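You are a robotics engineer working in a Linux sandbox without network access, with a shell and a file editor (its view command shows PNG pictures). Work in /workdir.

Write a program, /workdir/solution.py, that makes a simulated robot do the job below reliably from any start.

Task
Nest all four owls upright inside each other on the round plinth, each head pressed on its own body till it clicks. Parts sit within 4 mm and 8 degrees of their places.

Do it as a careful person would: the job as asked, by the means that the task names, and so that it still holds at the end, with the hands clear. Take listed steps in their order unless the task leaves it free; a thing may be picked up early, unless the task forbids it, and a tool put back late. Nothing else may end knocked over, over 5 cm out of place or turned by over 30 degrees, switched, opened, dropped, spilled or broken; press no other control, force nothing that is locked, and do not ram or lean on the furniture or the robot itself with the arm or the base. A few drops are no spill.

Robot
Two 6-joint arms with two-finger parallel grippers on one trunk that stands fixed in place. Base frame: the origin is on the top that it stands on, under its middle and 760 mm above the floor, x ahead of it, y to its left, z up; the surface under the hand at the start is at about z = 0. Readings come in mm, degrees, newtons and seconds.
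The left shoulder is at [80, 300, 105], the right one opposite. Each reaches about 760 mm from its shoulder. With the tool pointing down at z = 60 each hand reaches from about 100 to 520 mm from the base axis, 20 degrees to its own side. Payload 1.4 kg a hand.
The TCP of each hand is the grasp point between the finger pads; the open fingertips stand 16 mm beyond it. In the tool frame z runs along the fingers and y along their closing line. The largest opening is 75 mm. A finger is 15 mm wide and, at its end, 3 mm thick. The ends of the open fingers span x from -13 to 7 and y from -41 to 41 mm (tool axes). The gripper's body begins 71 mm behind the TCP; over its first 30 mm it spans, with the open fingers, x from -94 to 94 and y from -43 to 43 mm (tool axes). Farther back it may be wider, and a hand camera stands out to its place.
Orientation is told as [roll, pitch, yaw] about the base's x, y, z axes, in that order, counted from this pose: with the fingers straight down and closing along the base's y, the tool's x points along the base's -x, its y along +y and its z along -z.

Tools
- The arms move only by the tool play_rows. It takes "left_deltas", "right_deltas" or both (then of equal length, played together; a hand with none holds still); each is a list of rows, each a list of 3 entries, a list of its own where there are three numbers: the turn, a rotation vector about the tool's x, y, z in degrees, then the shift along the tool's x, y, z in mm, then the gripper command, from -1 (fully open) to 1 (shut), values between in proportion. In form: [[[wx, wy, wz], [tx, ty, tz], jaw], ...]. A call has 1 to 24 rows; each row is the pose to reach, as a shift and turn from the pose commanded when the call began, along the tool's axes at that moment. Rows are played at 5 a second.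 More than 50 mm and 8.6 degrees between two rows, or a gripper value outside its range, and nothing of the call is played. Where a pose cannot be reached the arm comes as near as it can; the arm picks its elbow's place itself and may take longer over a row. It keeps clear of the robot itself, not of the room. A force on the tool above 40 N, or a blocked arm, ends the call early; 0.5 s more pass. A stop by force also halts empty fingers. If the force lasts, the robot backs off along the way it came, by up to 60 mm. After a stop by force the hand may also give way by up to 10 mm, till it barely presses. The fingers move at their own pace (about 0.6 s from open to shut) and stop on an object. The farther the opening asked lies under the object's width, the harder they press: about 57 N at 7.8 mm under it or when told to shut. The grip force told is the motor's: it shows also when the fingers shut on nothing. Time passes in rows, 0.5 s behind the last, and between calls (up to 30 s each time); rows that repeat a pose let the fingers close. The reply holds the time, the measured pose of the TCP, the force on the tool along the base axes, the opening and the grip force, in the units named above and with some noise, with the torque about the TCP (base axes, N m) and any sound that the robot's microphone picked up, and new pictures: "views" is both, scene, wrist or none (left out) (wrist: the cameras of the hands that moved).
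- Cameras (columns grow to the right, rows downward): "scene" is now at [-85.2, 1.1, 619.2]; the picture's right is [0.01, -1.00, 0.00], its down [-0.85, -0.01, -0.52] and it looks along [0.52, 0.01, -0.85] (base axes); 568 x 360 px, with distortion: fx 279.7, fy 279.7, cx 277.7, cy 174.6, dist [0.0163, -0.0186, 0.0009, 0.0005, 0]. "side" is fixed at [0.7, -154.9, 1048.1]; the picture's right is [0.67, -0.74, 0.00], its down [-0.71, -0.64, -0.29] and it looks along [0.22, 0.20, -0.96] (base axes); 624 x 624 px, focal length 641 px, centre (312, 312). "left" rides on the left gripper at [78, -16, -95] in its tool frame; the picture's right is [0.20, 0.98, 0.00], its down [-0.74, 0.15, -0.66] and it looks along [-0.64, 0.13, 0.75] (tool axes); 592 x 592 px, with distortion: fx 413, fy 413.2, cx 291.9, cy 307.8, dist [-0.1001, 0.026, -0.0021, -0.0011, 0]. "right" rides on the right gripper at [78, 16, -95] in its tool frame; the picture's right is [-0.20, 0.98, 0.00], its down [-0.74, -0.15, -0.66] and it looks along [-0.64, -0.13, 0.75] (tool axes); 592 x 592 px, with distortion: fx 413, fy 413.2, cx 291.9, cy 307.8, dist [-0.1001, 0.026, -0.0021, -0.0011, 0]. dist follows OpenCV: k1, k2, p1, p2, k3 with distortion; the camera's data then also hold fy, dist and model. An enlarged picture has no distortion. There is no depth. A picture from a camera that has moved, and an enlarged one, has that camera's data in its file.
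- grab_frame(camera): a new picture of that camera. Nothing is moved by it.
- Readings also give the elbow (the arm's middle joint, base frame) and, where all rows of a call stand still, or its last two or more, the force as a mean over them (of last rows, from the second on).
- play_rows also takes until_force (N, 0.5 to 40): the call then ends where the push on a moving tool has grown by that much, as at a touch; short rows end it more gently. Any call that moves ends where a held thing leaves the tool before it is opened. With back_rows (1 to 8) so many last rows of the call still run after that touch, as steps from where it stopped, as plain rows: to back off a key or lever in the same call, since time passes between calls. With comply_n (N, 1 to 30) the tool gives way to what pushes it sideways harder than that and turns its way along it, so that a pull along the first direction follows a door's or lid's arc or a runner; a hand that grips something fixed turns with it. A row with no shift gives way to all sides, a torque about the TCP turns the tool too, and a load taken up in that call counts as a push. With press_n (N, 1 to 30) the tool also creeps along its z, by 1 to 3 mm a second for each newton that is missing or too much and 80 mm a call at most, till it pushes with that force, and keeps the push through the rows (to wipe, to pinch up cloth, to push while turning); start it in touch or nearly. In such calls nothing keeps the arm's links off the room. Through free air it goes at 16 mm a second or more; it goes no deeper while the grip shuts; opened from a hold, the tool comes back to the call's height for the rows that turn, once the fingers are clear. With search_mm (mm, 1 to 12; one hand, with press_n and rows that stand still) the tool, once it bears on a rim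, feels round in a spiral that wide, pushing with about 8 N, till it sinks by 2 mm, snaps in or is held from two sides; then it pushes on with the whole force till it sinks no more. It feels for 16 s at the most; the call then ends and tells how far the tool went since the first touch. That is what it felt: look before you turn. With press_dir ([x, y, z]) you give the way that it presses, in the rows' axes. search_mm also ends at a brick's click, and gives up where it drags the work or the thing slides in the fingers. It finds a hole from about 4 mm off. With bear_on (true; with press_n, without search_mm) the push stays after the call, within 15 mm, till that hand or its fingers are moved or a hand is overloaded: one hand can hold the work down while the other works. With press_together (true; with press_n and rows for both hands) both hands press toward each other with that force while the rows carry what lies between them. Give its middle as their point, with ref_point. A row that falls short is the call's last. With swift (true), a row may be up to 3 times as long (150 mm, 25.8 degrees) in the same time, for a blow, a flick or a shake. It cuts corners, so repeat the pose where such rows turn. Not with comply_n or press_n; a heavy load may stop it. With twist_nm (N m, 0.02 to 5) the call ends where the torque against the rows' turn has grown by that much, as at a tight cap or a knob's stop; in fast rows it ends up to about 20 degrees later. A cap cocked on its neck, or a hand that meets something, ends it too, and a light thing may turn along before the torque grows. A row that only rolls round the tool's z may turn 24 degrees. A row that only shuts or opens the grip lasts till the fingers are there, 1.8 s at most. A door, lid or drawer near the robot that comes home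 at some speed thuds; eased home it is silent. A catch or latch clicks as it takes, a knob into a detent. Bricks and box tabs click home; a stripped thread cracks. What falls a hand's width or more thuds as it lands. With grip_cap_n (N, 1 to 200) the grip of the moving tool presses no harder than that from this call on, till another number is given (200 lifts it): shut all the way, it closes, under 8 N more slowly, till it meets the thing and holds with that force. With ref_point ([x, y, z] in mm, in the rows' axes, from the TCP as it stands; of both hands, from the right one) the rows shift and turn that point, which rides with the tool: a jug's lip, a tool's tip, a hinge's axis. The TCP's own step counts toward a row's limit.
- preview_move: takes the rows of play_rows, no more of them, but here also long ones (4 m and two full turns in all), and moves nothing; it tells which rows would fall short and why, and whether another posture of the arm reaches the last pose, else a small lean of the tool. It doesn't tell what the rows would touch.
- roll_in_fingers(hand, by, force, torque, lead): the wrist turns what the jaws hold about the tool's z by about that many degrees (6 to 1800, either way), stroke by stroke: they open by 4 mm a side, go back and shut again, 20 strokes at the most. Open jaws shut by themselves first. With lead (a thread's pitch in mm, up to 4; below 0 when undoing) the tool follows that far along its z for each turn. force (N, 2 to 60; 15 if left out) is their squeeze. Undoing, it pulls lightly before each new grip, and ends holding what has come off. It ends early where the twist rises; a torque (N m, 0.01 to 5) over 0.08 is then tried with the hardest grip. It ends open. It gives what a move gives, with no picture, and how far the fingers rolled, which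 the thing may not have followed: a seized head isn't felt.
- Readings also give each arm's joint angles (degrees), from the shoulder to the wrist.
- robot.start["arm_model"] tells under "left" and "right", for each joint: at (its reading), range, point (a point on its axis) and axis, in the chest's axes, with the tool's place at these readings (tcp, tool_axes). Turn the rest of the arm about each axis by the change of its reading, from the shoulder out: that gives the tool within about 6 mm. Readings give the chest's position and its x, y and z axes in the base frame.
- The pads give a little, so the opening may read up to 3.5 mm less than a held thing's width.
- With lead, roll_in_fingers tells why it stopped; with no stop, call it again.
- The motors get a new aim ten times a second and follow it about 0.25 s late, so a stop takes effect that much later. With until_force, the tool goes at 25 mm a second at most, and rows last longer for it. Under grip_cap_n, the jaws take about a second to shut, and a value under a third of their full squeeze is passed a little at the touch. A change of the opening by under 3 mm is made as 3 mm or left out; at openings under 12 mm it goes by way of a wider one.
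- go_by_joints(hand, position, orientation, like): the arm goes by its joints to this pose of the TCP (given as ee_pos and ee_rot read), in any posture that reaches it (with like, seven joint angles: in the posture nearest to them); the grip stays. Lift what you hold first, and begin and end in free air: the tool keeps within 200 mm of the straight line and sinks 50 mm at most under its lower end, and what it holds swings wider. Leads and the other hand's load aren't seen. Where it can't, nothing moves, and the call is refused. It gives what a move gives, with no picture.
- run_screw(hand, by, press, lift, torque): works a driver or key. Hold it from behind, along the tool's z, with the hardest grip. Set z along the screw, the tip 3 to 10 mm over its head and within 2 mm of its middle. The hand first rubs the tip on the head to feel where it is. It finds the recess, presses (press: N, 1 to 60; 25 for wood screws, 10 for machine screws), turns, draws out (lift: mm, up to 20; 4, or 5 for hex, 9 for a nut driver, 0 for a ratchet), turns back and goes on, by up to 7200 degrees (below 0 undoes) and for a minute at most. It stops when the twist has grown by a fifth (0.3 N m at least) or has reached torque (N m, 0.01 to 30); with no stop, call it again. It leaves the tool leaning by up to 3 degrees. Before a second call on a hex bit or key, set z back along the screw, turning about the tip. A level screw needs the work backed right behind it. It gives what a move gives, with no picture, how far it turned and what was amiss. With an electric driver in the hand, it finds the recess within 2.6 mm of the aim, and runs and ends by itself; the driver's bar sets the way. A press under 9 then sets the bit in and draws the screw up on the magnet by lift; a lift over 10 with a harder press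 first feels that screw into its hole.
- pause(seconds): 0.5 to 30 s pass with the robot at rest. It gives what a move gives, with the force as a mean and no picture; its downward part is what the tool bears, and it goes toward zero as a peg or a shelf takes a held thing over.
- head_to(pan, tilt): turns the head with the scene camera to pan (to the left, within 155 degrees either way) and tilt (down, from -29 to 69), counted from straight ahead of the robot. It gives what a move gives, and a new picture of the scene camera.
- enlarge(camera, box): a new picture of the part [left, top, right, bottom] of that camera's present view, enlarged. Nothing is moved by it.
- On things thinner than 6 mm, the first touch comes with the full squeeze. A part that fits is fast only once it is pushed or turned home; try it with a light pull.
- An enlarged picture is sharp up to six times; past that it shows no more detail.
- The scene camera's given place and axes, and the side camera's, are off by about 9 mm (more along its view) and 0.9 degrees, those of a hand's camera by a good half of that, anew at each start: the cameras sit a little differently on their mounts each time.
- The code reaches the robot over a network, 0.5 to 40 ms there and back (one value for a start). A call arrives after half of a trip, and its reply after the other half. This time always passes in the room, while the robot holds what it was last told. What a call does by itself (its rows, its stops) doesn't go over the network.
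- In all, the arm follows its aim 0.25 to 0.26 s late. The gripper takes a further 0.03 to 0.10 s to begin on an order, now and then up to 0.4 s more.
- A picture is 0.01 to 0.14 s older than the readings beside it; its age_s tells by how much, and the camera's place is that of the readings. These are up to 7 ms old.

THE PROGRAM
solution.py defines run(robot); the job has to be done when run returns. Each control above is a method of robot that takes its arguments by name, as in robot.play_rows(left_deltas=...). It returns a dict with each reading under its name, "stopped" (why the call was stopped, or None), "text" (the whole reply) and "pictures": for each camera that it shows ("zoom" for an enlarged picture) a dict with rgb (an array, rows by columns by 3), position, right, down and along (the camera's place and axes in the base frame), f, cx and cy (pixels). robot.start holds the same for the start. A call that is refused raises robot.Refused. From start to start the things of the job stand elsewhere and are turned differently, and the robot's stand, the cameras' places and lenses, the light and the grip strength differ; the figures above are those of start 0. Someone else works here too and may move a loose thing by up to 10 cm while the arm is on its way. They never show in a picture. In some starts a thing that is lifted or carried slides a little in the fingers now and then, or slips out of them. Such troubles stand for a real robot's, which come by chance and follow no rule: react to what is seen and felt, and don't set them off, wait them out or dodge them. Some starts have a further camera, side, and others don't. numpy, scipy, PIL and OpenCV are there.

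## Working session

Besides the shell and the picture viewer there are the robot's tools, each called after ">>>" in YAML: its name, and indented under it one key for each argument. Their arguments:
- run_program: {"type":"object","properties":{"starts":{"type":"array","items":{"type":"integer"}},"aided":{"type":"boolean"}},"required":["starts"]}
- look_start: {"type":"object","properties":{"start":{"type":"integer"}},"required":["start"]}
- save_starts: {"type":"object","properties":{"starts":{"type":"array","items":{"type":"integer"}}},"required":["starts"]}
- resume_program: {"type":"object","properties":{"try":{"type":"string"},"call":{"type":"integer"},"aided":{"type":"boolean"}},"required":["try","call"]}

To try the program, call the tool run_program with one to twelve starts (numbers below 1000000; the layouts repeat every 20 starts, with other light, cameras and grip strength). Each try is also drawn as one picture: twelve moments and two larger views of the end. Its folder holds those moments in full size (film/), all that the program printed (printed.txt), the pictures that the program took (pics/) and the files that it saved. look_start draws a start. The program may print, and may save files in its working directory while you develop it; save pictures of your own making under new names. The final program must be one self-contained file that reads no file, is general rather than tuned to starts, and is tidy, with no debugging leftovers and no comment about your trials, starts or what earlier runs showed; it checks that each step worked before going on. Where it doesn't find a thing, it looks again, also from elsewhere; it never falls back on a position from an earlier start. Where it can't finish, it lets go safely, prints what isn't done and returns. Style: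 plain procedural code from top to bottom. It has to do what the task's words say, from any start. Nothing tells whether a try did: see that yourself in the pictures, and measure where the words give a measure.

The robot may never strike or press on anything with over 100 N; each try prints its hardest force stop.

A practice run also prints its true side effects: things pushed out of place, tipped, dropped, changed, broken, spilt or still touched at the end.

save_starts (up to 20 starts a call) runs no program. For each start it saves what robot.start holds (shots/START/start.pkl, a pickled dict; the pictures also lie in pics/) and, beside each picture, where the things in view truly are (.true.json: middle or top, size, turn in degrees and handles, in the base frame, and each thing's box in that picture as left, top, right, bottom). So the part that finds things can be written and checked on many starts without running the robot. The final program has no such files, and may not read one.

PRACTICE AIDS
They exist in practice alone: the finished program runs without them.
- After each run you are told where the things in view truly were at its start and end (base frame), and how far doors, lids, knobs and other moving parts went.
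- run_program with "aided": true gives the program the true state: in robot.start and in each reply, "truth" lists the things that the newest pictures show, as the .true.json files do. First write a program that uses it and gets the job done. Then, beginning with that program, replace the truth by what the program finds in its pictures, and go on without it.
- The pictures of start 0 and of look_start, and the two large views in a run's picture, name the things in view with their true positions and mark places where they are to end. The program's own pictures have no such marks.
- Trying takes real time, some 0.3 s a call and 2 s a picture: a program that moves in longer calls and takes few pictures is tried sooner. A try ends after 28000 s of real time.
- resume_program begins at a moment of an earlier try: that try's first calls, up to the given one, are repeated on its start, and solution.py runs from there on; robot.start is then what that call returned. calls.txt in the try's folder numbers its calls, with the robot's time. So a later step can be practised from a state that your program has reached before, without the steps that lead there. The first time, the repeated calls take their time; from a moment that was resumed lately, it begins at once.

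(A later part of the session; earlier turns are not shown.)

```bash
cd /workdir; cat dev/p3_look.py
```

```text
# ---------------------------------------------------------------- looking

BARE, FLAT, NEAR_CLUTTER, CLUTTER = range(4)
RESTING_TILTS = {'body': [(0, 100), (168, 180)], 'baby': [(0, 8), (82, 100)], 'head': [(0, 18), (78, 180)],
                 'owl': [(0, 30)]}


def begin(robot):
    """The state of the job, with each hand's camera measured against its fingers."""
    cell = SimpleNamespace(robot=robot, read=robot.start, aim={}, width={}, cameras={}, head_error=np.zeros(3),
                           plinth=None, nest_lost=True, obstacles=[], in_nest=[], play={}, parked=set(),
                           ground=None, holding=None, clicked=False, tried=[], askew=False, reseats=0,
                           faults=(Trouble, robot.Refused, ValueError, cv2.error))
    for hand in SIDE:
        cell.aim[hand], cell.width[hand] = joints(cell, hand), 75
        cell.cameras[hand] = mounted_camera(cell, hand, robot.start['pictures'][hand])
    return cell


def mounted_camera(cell, hand, picture):
    position, axes = pose(cell, hand)
    camera = make_view(picture, table_colour(picture))
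    shift, camera.match = camera_shift(camera, position, axes, opening(cell, hand))
    camera.position, camera.axes = axes.T @ (camera.position - position) + shift, camera.axes @ axes
    trace('camera', hand, shift, camera.match)  #D
    return camera


def look(cell, name, points=None, margin=0):
    """A camera's whole view, or an enlarged one of what lies within margin mm of the points."""
    camera = SimpleNamespace(**vars(cell.cameras[name]))
    if name in SIDE:
        position, axes = pose(cell, name)
        camera.position, camera.axes = position + axes @ camera.position, camera.axes @ axes.T
    if points is None:
        picture = cell.robot.grab_frame(camera=name)['pictures'][name]
    else:
        pixels = project(camera, np.array(points))
        wide = margin * np.array([[scale_at(camera, point)] for point in points])
        size = np.array(camera.free.shape[::-1])
        low = np.clip((pixels - wide).min(0), 0, size - 50)
        high = np.clip((pixels + wide).max(0), low + 50, size)
        picture = cell.robot.enlarge(camera=name, box=[int(edge) for edge in (*low, *high)])['pictures']['zoom']
    view = make_view(picture, camera.table)
    view.position, view.axes = camera.position, camera.axes
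    return view


def correct_head(cell, shift):
    """A hand's camera shows a thing off by shift from the head's: all that the head has shown is off so."""
    cell.head_error = cell.head_error + shift * [1, 1, 0]
    cell.cameras['scene'].position = cell.cameras['scene'].position + shift * [1, 1, 0]
    for thing in cell.obstacles + [cell.plinth]:
        thing.centre = thing.centre + shift


def at_level(view, sight, level):
    return view.position + sight * (level - view.position[2]) / min(sight[2], -0.05)


def patches(view, colour):
    """Points at about a part's height behind the patches of a colour that have about a part's size."""
    mask = cv2.morphologyEx(np.uint8(paint_share(view.image, colour) > 0.5), cv2.MORPH_CLOSE, np.ones((5, 5)))
    _, _, boxes, middles = cv2.connectedComponentsWithStats(mask & view.free)
    found = []
    for box, middle in sorted(zip(boxes[1:], middles[1:]), key=lambda patch: -patch[0][4]):
        point = at_level(view, ray(view, middle), 25)
        scale = scale_at(view, point)
        if (box[4] > 70 * scale ** 2 and box[2:4].max() < 150 * scale and -20 < point[0] < 560 and abs(point[1]) < 600
                and all(np.linalg.norm(point - other) > 22 for other in found)):
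            found.append(point)
    return found


def mouths(view, part):
    """Rough poses of the part where something like its mouth faces the camera."""
    rims = np.stack(np.meshgrid(np.arange(0, 540, 3.0), np.arange(-570, 571, 3.0), [part.height]), -1)[:, :, 0]
    scores, found = mouth_scores(view, rims, part.radius), []
    while scores.max() > 0.25 and len(found) < 4:
        rim = rims.reshape(-1, 3)[np.argmax(scores)]
        scores[length(rims - rim) < 25] = 0
        found.append(fit(view, facing(view, part, rim)))
    return [thing for thing in found if thing.match > 0.5]


def on_paper(view, thing):
    """Whether the thing is only a picture on the leaflet."""
    steps = np.column_stack([np.cos(ROUND), np.sin(ROUND)]) * scale_at(view, thing.centre)
    ring = project(view, thing.centre) + steps[None] * (thing.part.radius + np.array([14, 30]))[:, None, None]
    around = sample(view.image, ring)
    return np.mean((around[..., 2] < -0.08) & (around[..., 0] > -0.22), axis=1).max() > 0.6


def merit(thing):
    """How well a loose thing fits its picture, less how unlikely it is to rest at its tilt."""
    tilt = angle(thing.axis, UP)
    off = min(max(least - tilt, tilt - most, 0) for least, most in RESTING_TILTS[thing.part.kind])
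    return thing.match - min(0.015 * off, 0.2) - 0.06 * (tilt > 120)


def likeliest(view, thing):
    """An outline tells neither one end from the other nor whether a thing leans to the camera or away: try all."""
    sight = unit(thing.centre - view.position)
    mirrored = thing.axis - 2 * dot(thing.axis, sight) * sight
    return max([thing] + [fit(view, posed(thing.part, thing.centre, axis), (5, 3, 3, 2, 2, 1.2, 1.2, 1))
                          for axis in (mirrored, -mirrored, -thing.axis)], key=merit)


def recognise(view, part, point, slack):
    """The part, whichever way it lies, near a point."""
    seen = locate(view, posed(part, point, UP), slack, 0 if part is PLINTH else 30)
    if part is PLINTH:
        return seen
    if seen.match < 0.75 or angle(seen.axis, UP) > 9:
        seen = max(seen, locate(view, posed(part, point, UP), slack, 180), locate(view, posed(part, point, -UP), slack),
                   key=merit)
    return likeliest(view, seen)


def on_table(view, thing):
    """The thing moved along the line of sight till it lies on the table, which tells distance better than size."""
    level = thing.centre[2] - surface_of(thing)[:, 2].min() + (0 if thing.part is PLINTH else 4)
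    return posed(thing.part, at_level(view, unit(thing.centre - view.position), level), thing.axis, thing.match)


def nest_solids(cell):
    return [nested(part, cell.plinth) for part in cell.in_nest]


def off_nest(cell, point):
    return not cell.in_nest or np.linalg.norm((point - cell.plinth.centre)[:2]) > 45


def identify(cell, view, part, point):
    """The part, if something of its shape and size lies on the table at this point."""
    seen = recognise(view, part, point, 25)
    placed = on_table(view, seen)
    far = np.linalg.norm(seen.centre - view.position) / np.linalg.norm(placed.centre - view.position)
    trace_seen(view, 'spot far %.2f paper %d' % (far, on_paper(view, placed)), seen, quiet=True)  #D
    if seen.match < 0.45 or abs(far - 1) > 0.15 or on_paper(view, placed) or not off_nest(cell, placed.centre):
        return None
    return placed


def clear_of_nest(cell, view):
    return behind(view, *(surface_of(thing) for thing in nest_solids(cell)))


def pick_out(cell, part, name, places, least):
    """Which of the places holds the part, with at least this merit. A body must not look more like its owl's head."""
    rival = next((other for other in ORDER if other.colour == part.colour and other.kind == 'head' != part.kind), None)
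    found = []
    for point in places:
        view = clear_of_nest(cell, look(cell, name, [point], 58))
        thing = identify(cell, view, part, point)
        if thing:
            lead = merit(thing) - (merit(recognise(view, rival, point, 25)) if rival else 0)
            trace('   lead', lead)  #D
            if lead > 0.15 and merit(thing) > 0.75:
                return thing
            found.append((lead, thing))
    needed = 0.1 if len(found) < 2 else -0.1
    return max([(needed, None)] + [pair for pair in found if merit(pair[1]) > least], key=lambda pair: pair[0])[1]


def find_plinth(cell, view, point):
    """The plinth, with whatever stands on it, if it is what lies at this point."""
    if not cell.in_nest:
        return identify(cell, view, PLINTH, point)
    body = search(view, posed(LARGE_BODY, at_level(view, unit(point - view.position), 37), UP), 30)
    body.centre = at_level(view, unit(body.centre - view.position), 37)
    seen = fit(behind(view, surface_of(body)), nested(PLINTH, posed(LARGE_BODY, body.centre, UP)), freedom=2)
    return seen if min(body.match, seen.match) > 0.4 and not on_paper(view, seen) else None


def map_ground(cell, things):
    """What the head's picture shows at each pixel: bare table, something flat like a board, or clutter and its edge."""
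    view = cell.cameras['scene']
    image = cv2.medianBlur(view.image, 5)
    wooden = np.abs(image[..., 1:]).max(-1) < 0.13
    ground = np.where(wooden, np.where(image[..., 0] < np.median(image[..., 0][wooden]) - 0.22, FLAT, BARE), CLUTTER)
    robot = [np.array([[x, y, 0.0] for x in (-40, 125) for y in (-700, 700)])]
    robot += [ARM_BASE * mirror_of(hand) + 20 * UP + 55 * HEADINGS for hand in SIDE]
    known = behind(view, *robot, *(surface_of(thing) for thing in things)).free == 0
    ground = np.uint8(np.where(known, np.minimum(ground, FLAT), ground))
    near = cv2.dilate(cv2.erode(ground, np.ones((9, 9))), np.ones((29, 29))) == CLUTTER
    return np.maximum(cv2.dilate(ground, np.ones((5, 5))), NEAR_CLUTTER * near)


def ground_behind(cell, points):
    pixels = np.clip(project(cell.cameras['scene'], points), 0, np.array(cell.ground.shape[::-1]) - 1).astype(int)
    return cell.ground[pixels[..., 1], pixels[..., 0]]


def loose_things(cell, view):
    """Rough poses of all that looks like a part that is not yet nested, each with the point where it shows."""
    loose, found = [part for part in ORDER if part not in cell.in_nest], []
    for colour in dict.fromkeys(part.colour for part in loose):
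        for point in (point for point in patches(view, colour) if off_nest(cell, point)):
            rough = best_of(locate(view, posed(part, point, UP), 22) for part in loose if part.colour == colour)
            found.append((on_table(view, rough), point))
    for part in (part for part in loose if part.rim is not None):
        things = (on_table(view, rough) for rough in mouths(view, part))
        found += [(thing, thing.centre) for thing in things if off_nest(cell, thing.centre)]
    return found


def survey(cell, part, name, least):
    """Look over the table with a camera. Notes the plinth and what is in the way, and returns the part."""
    areas = [[[x, middle + y, 20.0] for x in (60, 500) for y in (-190, 190)] for middle in (-330, 0, 330)]
    tiles = [look(cell, name)] if name in SIDE else [look(cell, name, area, 20) for area in areas]
    if cell.nest_lost:
        plinths = [find_plinth(cell, tile, point) for tile in tiles for point in patches(tile, 'brown')[:4]]
        if any(plinths):
            centre = best_of(filter(None, plinths)).centre
            cell.plinth, cell.nest_lost = posed(PLINTH, [*centre[:2], PLINTH.height / 2], UP), False
    if cell.plinth is None:
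        if name == 'scene':
            cell.ground = map_ground(cell, [])
        return None
    cell.plinth.centre[2] = PLINTH.height / 2
    found = [pair for tile in tiles for pair in loose_things(cell, clear_of_nest(cell, tile))]
    obstacles, places = [rough for rough, _ in found if rough.match > 0.3], []
    for rough, point in sorted(found, key=lambda pair: length(pair[1] - cell.plinth.centre)):
        if rough.part.colour == part.colour and all(length(point - other) > 15 for other in places):
            places.append(point)
    thing = pick_out(cell, part, name, places[:8], least)
    if thing:
        cell.obstacles = [other for other in obstacles + cell.obstacles * (name in SIDE)
                          if length((other.centre - thing.centre)[:2]) > part.radius + 0.7 * other.part.radius]
        trace_things([thing, cell.plinth])  #D
    if name == 'scene':
        cell.ground = map_ground(cell, obstacles + nest_solids(cell) + [cell.plinth] + [thing] * bool(thing))
    return thing
```

```bash
cd /workdir; cat dev/p2_arm.py; cat dev/build.sh; cat /tmp/w/x_res.py; cat dev/p9_debug.py
```

```text
# ---------------------------------------------------------------- the arms

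SIDE = {'left': 1.0, 'right': -1.0}
POINTING_DOWN = np.diag([-1.0, 1.0, -1.0])
ARM_BASE = np.array([60.0, -300.0, 105.0])
UPPER_ARM, FOREARM, FOREARM_BEND = 264.0, 252.2, np.radians(13.76)
LOWEST = np.array([-120, -88, 2, -88, 2, -118])
HIGHEST = np.array([150, 118, 175, 88, 178, 118])
STICKS = np.array([0.2, 0.55, 0.45, 0.28, 0.22, 0.28])      # degrees of lead at which a joint begins to move
STIFFNESS = np.array([80, 80, 80, 10, 10, 10]) * 1000.0     # N mm per radian


def mirror_of(hand):
    """The left arm is the mirror image of the right one."""
    return np.array([1.0, -SIDE[hand], 1.0])


def heading_of(radians):
    return np.stack([np.cos(radians), np.sin(radians), 0 * radians], -1)


def joint_angles(hand, position, axes):
    """The six joint angles for a pose of the tool, or for many; NaN where the arm is too short."""
    x, z = axes[..., 0] * mirror_of(hand), axes[..., 2] * mirror_of(hand)
    wrist = position * mirror_of(hand) - 44.0 * x - 166.3 * z - ARM_BASE
    q1 = np.arctan2(wrist[..., 1], wrist[..., 0])
    out, normal = heading_of(q1), heading_of(q1 + np.pi / 2)
    link = unit(square_to(z, normal))
    far, high = dot(wrist - 74.0 * link, out) - 20.0, dot(wrist - 74.0 * link, UP)
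    cosine = (far ** 2 + high ** 2 - UPPER_ARM ** 2 - FOREARM ** 2) / (2 * UPPER_ARM * FOREARM)
    bend = np.arccos(np.where(np.abs(cosine) <= 1, cosine, np.nan))
    q2 = np.arctan2(far, high) - np.arctan2(FOREARM * np.sin(bend), UPPER_ARM + FOREARM * np.cos(bend))
    q3 = bend + FOREARM_BEND
    q4 = np.pi - np.arctan2(dot(link, out), -link[..., 2]) - q2 - q3
    q5 = np.pi / 2 - np.arcsin(np.clip(dot(z, normal), -1, 1))
    back = np.cross(normal, link)
    return np.degrees(np.stack([q1, q2, q3, q4, q5, np.arctan2(dot(x, np.cross(z, back)), dot(x, back))], -1))


def tool_pose(hand, angles):
    q1, q2, q3, q4, q5, q6 = np.radians(angles)
    link = turn([0, 0, q1]) @ turn([0, q2 + q3 + q4 - np.pi, 0])
    axes = link @ turn([np.pi / 2 - q5, 0, 0]) @ turn([0, 0, -q6]) @ POINTING_DOWN
    fore = q2 + q3 - FOREARM_BEND
    wrist = turn([0, 0, q1]) @ [20 + UPPER_ARM * np.sin(q2) + FOREARM * np.sin(fore), 0,
                                UPPER_ARM * np.cos(q2) + FOREARM * np.cos(fore)]
    position = ARM_BASE + wrist - 74.0 * link[:, 2] + axes @ [44.0, 0, 166.3]
    return position * mirror_of(hand), axes * np.outer(mirror_of(hand), mirror_of(hand))


def leeway(angles):
    """Degrees left to the nearest joint limit."""
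    return np.nan_to_num(np.minimum(angles - LOWEST, HIGHEST - angles).min(-1), nan=-999)


def reach_for(hand, position, axes):
    angles = joint_angles(hand, position, axes)
    if leeway(angles) < 0:
        raise Trouble('a pose is out of reach')
    return angles


def jacobian(hand, angles, point):
    """How a point that rides with the tool moves, in mm for a degree of each joint."""
    def place(at):
        position, axes = tool_pose(hand, at)
        return position + axes @ point
    return np.array([place(angles + step) - place(angles - step) for step in np.eye(6) * 0.5]).T


def pose(cell, hand):
    axes = Rotation.from_euler('xyz', cell.read[hand + '_ee_rot'], degrees=True).as_matrix() @ POINTING_DOWN
    return np.array(cell.read[hand + '_ee_pos'], float), axes


def joints(cell, hand):
    """The joint angles as read, refined by the tool's pose, which is told more finely."""
    told = np.delete(np.array(cell.read[hand + '_joint angles'], float), 2)
    fine = joint_angles(hand, *pose(cell, hand))
    return fine if np.abs(fine - told).max() < 1 else told


def opening(cell, hand):
    return cell.read[hand + '_opening']


def blocked(cell, hand):
    return length(cell.read[hand + '_wrist_force']) > 11


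def rows_for(cell, hand, path):
    position, axes = tool_pose(hand, cell.aim[hand])
    jaw = float(np.clip(1 - cell.width[hand] / 37.5, -1, 1))
    return [[np.degrees(turn_of(axes.T @ turned)).tolist(), (axes.T @ (place - position)).tolist(), jaw]
            for place, turned in (tool_pose(hand, angles) for angles in path)]


def play(cell, hand, path, **options):
    """Play joint angles as rows. cell.aim keeps the angles last commanded."""
    for first in range(0, len(path), 24):
        piece = path[first:first + 24]
        cell.read = cell.robot.play_rows(**{hand + '_deltas': rows_for(cell, hand, piece)}, **options)
        cell.aim[hand] = piece[-1]
        cell.clicked |= any(sound in str(cell.read.get('heard')) for sound in ('snap', 'click'))
        if cell.read['stopped'] or 'out of reach' in cell.read['text']:
            cell.aim[hand] = joints(cell, hand)
            raise Trouble('the %s arm stopped: %s' % (hand, cell.read['stopped'] or 'out of reach'))


def can_pass(cell, hand, path):
    """Whether the arm can pass through these angles without meeting the robot."""
    some = path[::-1][::len(path) // 24 + 1][::-1]
    reply = cell.robot.preview_move(**{hand + '_deltas': rows_for(cell, hand, some)})
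    trace('preview', reply['text'][:110]) if 'every row is in reach' not in reply['text'].lower() else None  #D
    return 'every row is in reach' in reply['text'].lower()


def row_count(start, end, pace):
    turned = np.degrees(np.linalg.norm(turn_of(start[1].T @ end[1])))
    return int(max(1, np.ceil(np.linalg.norm(end[0] - start[0]) / pace), np.ceil(turned / 8)))


def joint_path(hand, first, last, pace=40):
    count = row_count(tool_pose(hand, first), tool_pose(hand, last), pace)
    while True:
        path = [first + (last - first) * k / count for k in range(count + 1)]
        poses = [tool_pose(hand, angles) for angles in path]
        if all(row_count(a, b, pace) == 1 for a, b in zip(poses, poses[1:])):
            return path[1:]
        count += 1


def go_joints(cell, hand, angles, pace=40):
    play(cell, hand, joint_path(hand, cell.aim[hand], angles, pace))


def go_straight(cell, hand, position, axes, pace=20):
    start = tool_pose(hand, cell.aim[hand])
    count, spin = row_count(start, (position, axes), pace), turn_of(start[1].T @ axes)
    play(cell, hand, [reach_for(hand, start[0] + (position - start[0]) * k / count, start[1] @ turn(spin * k / count))
                      for k in range(1, count + 1)])


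def set_fingers(cell, hand, width, **options):
    cell.width[hand] = width
    play(cell, hand, [cell.aim[hand]], **options)


def ease(cell, hand):
    """Stop pushing: aim at where the arm is."""
    now = joints(cell, hand)
    go_joints(cell, hand, now + np.clip(cell.aim[hand] - now, -STICKS, STICKS) / 2)


def settle(cell, hand, position, axes, within):
    """Go to a pose, then lead each joint by what its friction holds back."""
    go_straight(cell, hand, position, axes)
    goal = cell.aim[hand]
    for _ in range(3):
        miss = goal - joints(cell, hand)
        if length(position - pose(cell, hand)[0]) < within or np.abs(miss).max() > 4 or blocked(cell, hand):
            break
        go_joints(cell, hand, np.clip(cell.aim[hand] + miss, goal - 1.5, goal + 1.5))


def steer(cell, hand, point, target, within, tries=10):
    """Bring a point of the tool onto a target with the shoulder and two wrist joints; the others stay stuck."""
    used = [1, 3, 4]
    lead, before = np.array([0.55, 0.33, 0.28]), None
    for _ in range(tries):
        position, axes = pose(cell, hand)
        miss, now = target - position - axes @ point, joints(cell, hand)
        levers = jacobian(hand, now, point)[:, used]
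        if np.linalg.norm(miss[:2]) < within and abs(miss[2]) < 1.8:
            break
        if abs(miss[2]) < 1.8:
            wanted = np.append(0, np.linalg.solve(levers[:2, 1:], miss[:2]))
        else:
            wanted = np.linalg.solve(levers, miss)
        way = np.sign(wanted) * (np.abs(wanted) * np.linalg.norm(levers, axis=0) > 0.7 * within)
        if not way.any() or np.abs(wanted).max() > 15:
            break
        if before is not None:
            stuck = (way != 0) & (way == before[0]) & (np.abs(wanted) > 0.6 * np.abs(before[1]))
            lead = np.where(stuck, np.minimum(lead + 0.12, 1.2), np.where(way * before[0] < 0, 0.8 * lead, lead))
        aim = now + 0.4 * np.clip(cell.aim[hand] - now, -0.7, 0.7)
        aim[used] = np.where(way != 0, now[used] + wanted + way * lead, aim[used])
        go_joints(cell, hand, aim, pace=8)
        before = way, wanted
        if blocked(cell, hand):
            trace('BLOCKED', cell.read[hand + '_wrist_force'])  #D
            ease(cell, hand)
            break
    position, axes = pose(cell, hand)
    return target - position - axes @ point


def lower_by_shoulder(cell, hand, point, depth):
    """Lower a point of the tool by one joint alone, so that the friction of the others cannot throw it aside."""
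    now = joints(cell, hand)
    now[1] += depth / -jacobian(hand, now, point)[2, 1] + np.sign(depth) * STICKS[1]
    go_joints(cell, hand, now, pace=6)


#!/bin/bash
cd /workdir/dev
if [ "$1" = final ]; then cat p1_see.py p2_arm.py p3_look.py p4_plan.py p5_job.py | grep -v '#D$' > ../solution.py
else cat p1_see.py p2_arm.py p3_look.py p4_plan.py p5_job.py p9_debug.py $1 > ../solution.py; fi
python -c "import ast;ast.parse(open('/workdir/solution.py').read())"


def real_run(robot):
    pictures = {h: robot.grab_frame(camera=h)['pictures'][h] for h in SIDE}
    robot.start = dict(robot.pause(seconds=0.5), pictures=pictures)
    cell = begin(robot); cell.in_nest = ORDER[:DONE]
    for part in ORDER[DONE:]:
        if not nest_part(cell, part): break
        cell.in_nest.append(part)
    recover(cell)
    print([p.name for p in cell.in_nest])


import pickle
np.set_printoptions(precision=2, suppress=True, linewidth=200)
DBG = SimpleNamespace(calls=[], seen=[], n=0, keys=None, truth={}, draw=True)
def fmt(x):
    if isinstance(x, np.ndarray): return '[' + ' '.join(('%.2f' if np.abs(x).max() <= 1.001 else '%.1f') % v for v in x.ravel()) + ']'
    if isinstance(x, float): return '%.2f' % x
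    if isinstance(x, tuple): return ' '.join(map(fmt, x))
    return str(x)
def trace(*a):
    with open('trace.txt', 'a') as f: f.write('%d ' % DBG.n + ' '.join(map(fmt, a)) + '\n')
def overlay(view, tag, things):
    DBG.seen.append((DBG.n, tag, {k: getattr(view, k) for k in ('position', 'axes', 'focal', 'middle', 'table')}, [(t.part.name, t.centre, t.axis, t.match) for t in things]))
    if not DBG.draw: return
    if getattr(DBG, 'at', None) != DBG.n: DBG.img = np.ascontiguousarray(np.clip(view.rgb, 0, 255).astype(np.uint8)); DBG.at = DBG.n
    img = DBG.img
    for t in things:
        if t.match < 0.3: continue
        p, n, k = edges_of(view, t); s = scale_at(view, t.centre)
        m, c = seek_edges(view, t.part.colour, p, n, k, 1, s)
        for q, ok, vis in zip(project(view, p), (np.abs(m) < max(0.3, 0.9 / s)) & (c > 0.5), unhidden(view, p)):
            if vis: cv2.circle(img, (int(q[0] * 4), int(q[1] * 4)), 4, (0, 255, 255) if ok else (255, 0, 255), -1, cv2.LINE_AA, 2)
    cv2.putText(img, '%d %s' % (DBG.n, tag[:22]), (4, 22), 0, 0.7, (255, 255, 255), 2)
    cv2.imwrite('v%03d.jpg' % DBG.n, img[..., ::-1])
def tilt_of(t): return '%.0f' % angle(t.axis, UP)
def trace_seen(view, tag, t, quiet=False):
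    overlay(view, tag, [t])
    if not quiet or t.match > 0.4: trace('  ', tag, t.part.name, t.centre, t.axis, 'm', t.match)
def trace_nest(view, t, base, tag='nest'):
    overlay(view, tag, [t, base]); off = point_of(t, 0) - point_of(base, -base.part.seat)
    trace('  ', tag, 'foot %.1f' % (off @ base.axis), 'off', square_to(off, base.axis)[:2], 'tilt %.1f' % angle(t.axis, base.axis), 'm', t.match, base.match, 'base', base.centre, base.axis[:2])
def trace_things(things):
    for t in things:
        true = DBG.truth.get(t.part.name)
        trace('  thing', t.part.name, t.centre.round(), 'tilt', tilt_of(t), 'm', t.match, *(['true', true['centre'], true['tilt']] if true else []))
class Logged:
    def __init__(s, robot): s.robot = robot; s.start = robot.start; s.Refused = robot.Refused; DBG.keys = set(robot.start); DBG.calls.append(('start', {}, s.strip(robot.start)))
    def strip(s, r): return {**{k: v for k, v in r.items() if k != 'pictures'}, 'pictures': {c: {k: v for k, v in p.items() if k != 'rgb'} for c, p in r.get('pictures', {}).items()}}
    def __getattr__(s, name):
        def call(**k):
            DBG.n += 1
            try: r = getattr(s.robot, name)(**k)
            except s.Refused as e: DBG.calls.append((name, k, str(e))); trace('REFUSED', name, e); raise
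            DBG.calls.append((name, k, s.strip(r)))
            for t in r.get('truth', []): DBG.truth[t['name'].replace('owl ', '').replace(' owl', '')] = t
            if 'clock' in r:
                odd = [l for l in r['text'].split('\n') if l.split(':')[0] not in DBG.keys and 'joints allow' not in l and 'mean force' not in l and 'stops so far' not in l and 'picture' not in l.lower() and l.strip()]
                if odd and name == 'play_rows': trace('TEXT', str(odd)[:300])
            return r
        return call
real_run = run
def run(robot):
    try: real_run(Logged(robot))
    finally: pickle.dump((DBG.calls, DBG.seen), open('log.pkl', 'wb'))
```

```bash
cd /workdir; cat runs/041_start1364/printed.txt; ls runs/041_start1364 runs/041_start1364/pics | head -150; sed -n 255,300p runs/041_start1364/calls.txt
```

```text
large body: the right arm stopped: stopped in row 5 (right hand): the held thing left the tool; the commanded pose is now the measured one
baby: the baby is not where it was
baby: the right arm stopped: stopped in row 5 (right hand): the held thing left the tool; the commanded pose is now the measured one
baby: no grip reaches the baby
baby: no grip reaches the baby
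baby: no grip reaches the baby
baby: no grip reaches the baby
baby: no grip reaches the baby
baby: no grip reaches the baby
baby: no grip reaches the baby
baby: no grip reaches the baby
baby: no grip reaches the baby
baby: no grip reaches the baby
baby: no grip reaches the baby
baby: no grip reaches the baby
baby: no grip reaches the baby
baby: no grip reaches the baby
Not done: baby, small head, medium head, large head
runs/041_start1364:
calls.txt
film
film.png
pics
printed.txt
solution.py

runs/041_start1364/pics:
000_left.json
000_left.png
000_right.json
000_right.png
000_scene.json
000_scene.png
000_side.json
000_side.png
009_left.json
009_left.png
016_right.json
016_right.png
020_right.json
020_right.png
023_right.json
023_right.png
030_scene.json
030_scene.png
031_zoom.json
031_zoom.png
032_zoom.json
032_zoom.png
033_zoom.json
033_zoom.png
034_zoom.json
034_zoom.png
036_zoom.json
036_zoom.png
042_zoom.json
042_zoom.png
046_zoom.json
046_zoom.png
052_zoom.json
052_zoom.png
067_scene.json
067_scene.png
068_zoom.json
068_zoom.png
069_zoom.json
069_zoom.png
070_zoom.json
070_zoom.png
071_zoom.json
071_zoom.png
073_zoom.json
073_zoom.png
079_zoom.json
079_zoom.png
083_zoom.json
083_zoom.png
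087_zoom.json
087_zoom.png
097_zoom.json
097_zoom.png
103_zoom.json
103_zoom.png
106_zoom.json
106_zoom.png
116_zoom.json
116_zoom.png
126_zoom.json
126_zoom.png
132_zoom.json
132_zoom.png
138_zoom.json
138_zoom.png
143_scene.json
143_scene.png
144_zoom.json
144_zoom.png
145_zoom.json
145_zoom.png
146_zoom.json
146_zoom.png
147_zoom.json
147_zoom.png
153_zoom.json
153_zoom.png
157_zoom.json
157_zoom.png
160_zoom.json
160_zoom.png
165_zoom.json
165_zoom.png
172_zoom.json
172_zoom.png
174_zoom.json
174_zoom.png
177_zoom.json
177_zoom.png
179_zoom.json
179_zoom.png
184_zoom.json
184_zoom.png
187_zoom.json
187_zoom.png
193_zoom.json
193_zoom.png
198_scene.json
198_scene.png
199_zoom.json
199_zoom.png
200_zoom.json
200_zoom.png
201_zoom.json
201_zoom.png
202_zoom.json
202_zoom.png
207_zoom.json
207_zoom.png
212_zoom.json
212_zoom.png
216_zoom.json
216_zoom.png
226_zoom.json
226_zoom.png
232_zoom.json
232_zoom.png
234_zoom.json
234_zoom.png
240_zoom.json
240_zoom.png
244_zoom.json
244_zoom.png
247_zoom.json
247_zoom.png
253_zoom.json
253_zoom.png
258_scene.json
258_scene.png
259_zoom.json
259_zoom.png
260_zoom.json
260_zoom.png
261_zoom.json
261_zoom.png
262_zoom.json
262_zoom.png
267_zoom.json
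267_zoom.png
271_zoom.json
255 215.1 s preview_move
256 215.1 s preview_move
257 215.2 s preview_move
258 217.8 s play_rows
259 217.8 s enlarge
260 218.2 s preview_move
261 218.2 s preview_move
262 219.4 s play_rows
263 219.4 s enlarge
264 220.3 s play_rows
265 221.3 s play_rows
266 222.0 s play_rows
267 222.1 s enlarge
268 222.9 s play_rows
269 224.6 s play_rows
270 226.6 s play_rows
271 226.6 s enlarge
272 226.8 s preview_move
273 228.6 s play_rows
274 229.3 s play_rows
275 230.3 s play_rows
276 230.3 s preview_move
277 233.1 s play_rows
278 233.9 s go_by_joints
279 234.9 s head_to
280 235.0 s enlarge
281 235.0 s enlarge
282 235.1 s enlarge
283 237.6 s enlarge
284 243.3 s head_to
285 243.4 s enlarge
286 243.4 s enlarge
287 243.5 s enlarge
288 246.1 s enlarge
289 251.9 s head_to
290 252.0 s enlarge
291 252.0 s enlarge
292 252.1 s enlarge
293 254.5 s enlarge
294 260.5 s head_to
295 260.6 s enlarge
296 260.6 s enlarge
297 260.7 s enlarge
298 263.3 s enlarge
299 269.4 s head_to
300 269.4 s enlarge
```

```bash
cd /workdir; ls runs/041_start1364/pics | grep png | sed -n '75,100p'; ls runs/041_start1364/film; cat /tmp/w/b203.py; cat dev/mont.py; cat dev/lib.py; sed -n 1,140p dev/p1_see.py
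```

```text
281_zoom.png
282_zoom.png
287_zoom.png
291_zoom.png
296_zoom.png
300_zoom.png
309_scene.png
310_zoom.png
311_zoom.png
312_zoom.png
313_zoom.png
314_scene.png
315_zoom.png
316_zoom.png
317_zoom.png
318_zoom.png
319_scene.png
320_zoom.png
321_zoom.png
322_zoom.png
323_zoom.png
324_scene.png
325_zoom.png
326_zoom.png
327_zoom.png
328_zoom.png
00_0s.png
01_25s.png
02_54s.png
03_74s.png
04_112s.png
05_136s.png
06_182s.png
07_209s.png
08_261s.png
09_298s.png
10_345s.png
11_357s.png
import sys; sys.path.insert(0,'/workdir/dev')
from lib import *
from mont import mont
def pic(run,n,cam='zoom'):
    d=rundir(run)+'/pics/%03d_%s'%(n,cam)
    return dict(json.load(open(d+'.json')),rgb=cv2.imread(d+'.png')[...,::-1])
run='035_start203'
table=table_colour(pic(run,0,'right'))
ims=[]
for n in (339,344,350,363,376):
    v=make_view(pic(run,n),table)
    base=search(v,posed(LARGE_BODY,[250,-40,37],UP),30)
    base=fit(behind(v,surface_of(nested(PARTS['baby'],base))[200:]),base)
    v.bodies=[nested(p,base) for p in ORDER[:3]]
    g=nested(PARTS['baby'],base)
    out=[]
    for lab,s in (('f3',fit(v,g,(4,3,3,2,2,1.2,1),3)),('loc',locate(v,posed(g.part,g.centre+base.axis*(8 if n>345 else 18),g.axis),25,30))):
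        off=s.centre-g.centre
        print(n,lab,'base m %.2f'%base.match,'up %.1f'%(off@base.axis),'aside',square_to(off,base.axis),'tilt %.1f'%angle(s.axis,base.axis),square_to(s.axis,base.axis),'m %.2f'%s.match)
    ims.append(draw(v,[base,s],str(n)))
mont(ims,'/tmp/w/m.png',3,0.8)
import sys
from PIL import Image
def mont(files,out,cols=3,scale=1.0):
    ims=[Image.open(f) if isinstance(f,str) else Image.fromarray(f) for f in files]
    ims=[i.resize((int(i.width*scale),int(i.height*scale)),Image.LANCZOS) for i in ims] if scale!=1 else ims
    w=max(i.width for i in ims); rows=[ims[k:k+cols] for k in range(0,len(ims),cols)]
    W=Image.new('RGB',(w*min(cols,len(ims)),sum(max(i.height for i in r) for r in rows)));y=0
    for r in rows:
        for k,i in enumerate(r): W.paste(i,(k*w,y))
        y+=max(i.height for i in r)
    W.save(out)
if __name__=='__main__':
    mont(sys.argv[4:],sys.argv[1],int(sys.argv[2]),float(sys.argv[3]))
import pickle,numpy as np,glob,json,sys
exec(''.join(l for f in ('p1_see.py','p2_arm.py','p3_look.py','p4_plan.py','p5_job.py') for l in open('/workdir/dev/'+f) if not l.rstrip().endswith('#D')))
np.set_printoptions(precision=2,suppress=True,linewidth=220)
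PARTS={p.name:p for p in ORDER+[PLINTH,LARGE_OWL]}
def pad(t): return np.array(t if len(t)==3 else [5.15,*t])
def rundir(r): return sorted(glob.glob('/workdir/runs/%s*'%r))[0]
def load(r): return pickle.load(open(rundir(r)+'/log.pkl','rb'))
def view_of(r,n,calls=None,seen=None):
    if calls is None: calls,seen=load(r)
    cam,p=list(calls[n][2]['pictures'].items())[0]
    e=[s for s in seen if s[0]==n]
    files=sorted((f for f in glob.glob(rundir(r)+'/pics/*.png') if '/000_' not in f),key=lambda f:int(f.split('/')[-1].split('_')[0]))
    k=sum(1 for c in calls[1:n] if not isinstance(c[2],str) and c[2]['pictures'])
    p=dict(p,rgb=cv2.imread(files[k])[...,::-1])
    v=make_view(p,pad(e[0][2]['table']) if e else table_colour(p))
    if e: v.position,v.axes=e[0][2]['position'],e[0][2]['axes']
    return v,[posed(PARTS[a],b,c,d) for s in e for a,b,c,d in s[3]]
def motions(r):
    calls,_=load(r);aim={};out=[]
    c=SimpleNamespace(read=calls[0][2])
    for h in SIDE: aim[h]=pose(c,h)
    for n,(name,k,rep) in enumerate(calls):
        if isinstance(rep,str) or 'left_ee_pos' not in rep: continue
        new=SimpleNamespace(read=rep)
        if name=='go_by_joints': aim[k['hand']]=np.array(k['position']),Rotation.from_euler('xyz',k['orientation'],degrees=True).as_matrix()@POINTING_DOWN
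        if name=='play_rows':
            h='left' if 'left_deltas' in k else 'right';x=k[h+'_deltas'][-1];p,R=aim[h];a0=joint_angles(h,p,R)
            aim[h]=p+R@np.array(x[1]),R@turn(np.radians(x[0]))
            out.append(SimpleNamespace(n=n,hand=h,rows=len(k[h+'_deltas']),a0=a0,a1=joint_angles(h,*aim[h]),q0=joints(c,h),q1=joints(new,h),rep=rep))
            if rep['stopped']: aim[h]=pose(new,h)
        c=new
    return out
def draw(view,things,tag=''):
    img=np.ascontiguousarray(np.clip(view.rgb,0,255).astype(np.uint8))
    for t in things:
        p,n,k=edges_of(view,t);s=scale_at(view,t.centre);m,c=seek_edges(view,t.part.colour,p,n,k,1,s)
        for q,ok,vis in zip(project(view,p),(np.abs(m)<max(0.3,0.9/s))&(c>0.5),unhidden(view,p)):
            if vis: cv2.circle(img,(int(q[0]*4),int(q[1]*4)),4,(0,255,255) if ok else (255,0,255),-1,cv2.LINE_AA,2)
    cv2.putText(img,tag,(4,22),0,0.7,(255,255,255),2)
    return img
"""Nest the four owls on the plinth: bodies from the outside in, the baby, then heads from the inside out.

Lengths are in mm and angles in degrees. A part is a solid of revolution; where it lies is
told by its centre and its axis, which points from its foot to its top.
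"""
from types import SimpleNamespace

import cv2
import numpy as np
from scipy.ndimage import maximum_filter1d, uniform_filter1d
from scipy.spatial.transform import Rotation

UP = np.array([0.0, 0.0, 1.0])
ROUND = np.linspace(0, 2 * np.pi, 96, endpoint=False)


class Trouble(Exception):
    """A step did not work out."""


class NestLost(Trouble):
    """The plinth and what stands on it don't show where they were."""


# ---------------------------------------------------------------- geometry

def dot(a, b):
    return np.sum(a * b, -1)


def length(vector):
    return np.linalg.norm(vector, axis=-1)


def unit(vector):
    return np.asarray(vector, float) / np.maximum(length(vector), 1e-12)[..., None]


def turn(vector):
    """Rotation matrix of a rotation vector in radians."""
    return Rotation.from_rotvec(vector).as_matrix()


def turn_of(matrix):
    return Rotation.from_matrix(matrix).as_rotvec()


def angle(a, b):
    return np.degrees(np.arctan2(np.linalg.norm(np.cross(a, b)), np.dot(a, b)))


def swing(a, b):
    """The shortest rotation from direction a to direction b."""
    return turn(unit(np.cross(a, b)) * np.radians(angle(a, b)))


def square_to(vector, axis):
    return vector - dot(vector, axis)[..., None] * axis


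def across(axis):
    first = unit(np.cross(axis, [1.0, 0, 0] if abs(axis[0]) < 0.8 else [0, 1.0, 0]))
    return first, np.cross(axis, first)


def spokes_of(axis):
    first, second = across(axis)
    return np.outer(np.cos(ROUND), first) + np.outer(np.sin(ROUND), second)


def axes_near(axis, spread):
    """Directions about 15 degrees apart, up to spread degrees from axis."""
    first, second = across(axis)
    found = [axis]
    for tilt in np.radians(np.arange(15, spread + 1, 15)):
        for way in np.linspace(0, 2 * np.pi, max(1, round(24 * np.sin(tilt))), endpoint=False):
            found.append(axis * np.cos(tilt) + (first * np.cos(way) + second * np.sin(way)) * np.sin(tilt))
    return found


# ---------------------------------------------------------------- the parts

HIDDEN, PAINTED, MOUTH, CREASE = range(4)

# Weights of the two colour ratios, and the range over which a pixel comes to count as that paint.
PAINT = {'red': (1.0, -0.3, 0.17, 0.36), 'blue': (-0.6, -0.8, 0.28, 0.45), 'green': (-1.0, 0.55, 0.1, 0.28),
         'yellow': (-0.5, 1.0, 0.13, 0.33), 'brown': (1.0, -0.62, 0.04, 0.1)}


def make_part(name, colour, radius, height, seat, grip=None, steepest=None):
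    """seat: height of its foot over the table once nested. grip: where it is pinched, from its foot.
    steepest: how far the tool may lean when it nests the part, for the hand's camera still to see the nest.

    The profile lists (radius, height) of the painted outside. A ring is a further edge: its kind,
    radius and height, and how its outside and its top must face a camera for it to show.
    """
    foot = [(0.73 * radius, 0), (0.92 * radius, 6), (radius, 14)]
    dome = [(radius * np.cos(a), height - 0.9 * radius * (1 - np.sin(a)))
            for a in np.radians([0, 12, 24, 36, 48, 60, 72, 82, 89])]
    kind, rim, rings = name.split()[-1], None, [(CREASE, 0.73 * radius, 0, (0.1, 1), -0.2)]
    if kind == 'body':
        profile, rim = foot + [(radius, height - 4)], 3
        rings += [(PAINTED, radius, height - 4, (0.08, 1), 0.02), (MOUTH, radius - 4.15, height, (0.1, 1), 0.15),
                  (CREASE, radius - 4.1, height, (-1, -0.3), 0.15), (MOUTH, radius - 4.15, height, (-0.3, 0.1), 0.8),
                  (CREASE, radius, height - 4, (-0.2, 0.08), 0.8)]
    elif kind == 'head':
        profile, rim = [(radius, 0)] + dome, 0
        rings = [(PAINTED, radius, 0, (0.08, 1), -0.02), (MOUTH, radius - 2, 0, (-1, 1), -0.15),
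                 (CREASE, radius, 0, (-1, 0.08), -0.8)]
    elif kind == 'plinth':
        profile = [(radius, 0), (radius, 6.3), (radius - 0.6, 8), (33, height)]
        rings = [(CREASE, 33, height, (-1, 1), 0.1), (CREASE, 27.1, height, (-1, 1), 0.1),
                 (CREASE, 22.8, 13, (-1, -0.2), 0.1), (CREASE, 35, 13, (0, 1), 0.1)]
    else:
        profile = foot + dome
    return SimpleNamespace(name=name, kind=kind, colour=colour, radius=radius, height=height, seat=seat,
                           grip=grip, steepest=steepest, profile=np.array(profile, float), rim=rim, rings=rings)


PLINTH = make_part('plinth', 'brown', 48, 18, 0)
ORDER = [make_part('large body', 'red', 29, 48, 13, 34, 44),
         make_part('medium body', 'blue', 23.5, 40, 17, 29, 44),
         make_part('small body', 'green', 18, 32, 21, 22, 52),
         make_part('baby', 'yellow', 12.5, 44, 25, 27, 57),
         make_part('small head', 'green', 18, 34, 49, 15, 34),
         make_part('medium head', 'blue', 23.5, 44, 53, 18, 34),
         make_part('large head', 'red', 29, 54, 57, 21, 26)]
LARGE_BODY, LARGE_HEAD = ORDER[0], ORDER[-1]
LARGE_OWL = make_part('large owl', 'red', 29, 98, 13, 34, 26)
OUTERMOST = (LARGE_BODY, LARGE_OWL)


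def posed(part, centre, axis, match=0.0):
    return SimpleNamespace(part=part, centre=np.array(centre, float), axis=unit(axis), match=match)


def best_of(things):
    return max(things, key=lambda thing: thing.match)
```

```bash
cd /workdir; sed -n 300,345p dev/p5_job.py
```

```text
def put_in(cell, grip):
    """Lower the held part into its place under the eye of the hand's camera, and let go."""
    hand, part = grip.hand, grip.held.part
    efforts = nesting_effort(cell, hand, grip.held)
    closing = next((HEADINGS[k] for k in np.argsort(efforts)[:8] if efforts[k] < np.inf
                    and can_come_down(cell, hand, nesting_pose(cell, grip.held, HEADINGS[k]), grip.margin / 2)), None)
    if closing is None:
        raise Trouble('the %s sits badly in the fingers' % part.name)
    offset, top = host_offset(cell, part), top_of(cell)
    held, base = come_over_nest(cell, hand, grip.held, closing)
    for _ in range(3):
        for height in (26, 14, 14, 14):
            if angle(held.axis, grip.held.axis) > 25:
                raise Trouble('the %s has turned in the fingers' % part.name)
            here, way = way_to(cell, hand, point_of(held, 0), base, release_level(held), offset)
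            goal = reach_for(hand, *tool_for(at_foot(part, here + way, base.axis), held, closing))
            go_joints(cell, hand, raised(hand, goal, top + height - release_level(held)), pace=15)
            before = held, base
            held, base = sight_nest(cell, hand, held, base, 9)
            if max(angle(before[0].axis, held.axis), angle(before[1].axis, base.axis)) < 2:
                break
        held, base, done = lower_in(cell, hand, held, base, offset)
        if done:
            let_go(cell, hand, 5 if part.radius < 20 else 9)      # fingers opened wider could wedge in the large body
            go_joints(cell, hand, raised(hand, joints(cell, hand), 45), pace=12)
            return
        go_joints(cell, hand, raised(hand, joints(cell, hand), 35), pace=10)
        held, base = sight_nest(cell, hand, held, base, 9)
    raise Trouble('the %s does not go in' % part.name)


def lower_in(cell, hand, held, base, offset):
    """Go down in stages, centring the foot before each. Returns the last sight and whether the part is down."""
    part, last = held.part, release_level(held)
    rim = base.part.seat + base.part.height
    levels = [level for level in (top_of(cell) - 4, rim + 9) if level > rim + 8 and part.kind == 'head'] + [rim + 3]
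    levels += [last + 8] * int(last + 8 < rim - 4)
    for level in levels + [last]:
        for _ in range(1 if level == last else 4):
            here, way = way_to(cell, hand, point_of(held, 0), base, level, offset)
            steer(cell, hand, point_of(held, 0), here + way, 0.5, 4 if level == last else 10)
            trace('steer to', level, 'by', way)  #D
            held, base = sight_nest(cell, hand, held, base, 4)
            way = way_to(cell, hand, point_of(held, 0), base, level, offset)[1]
```

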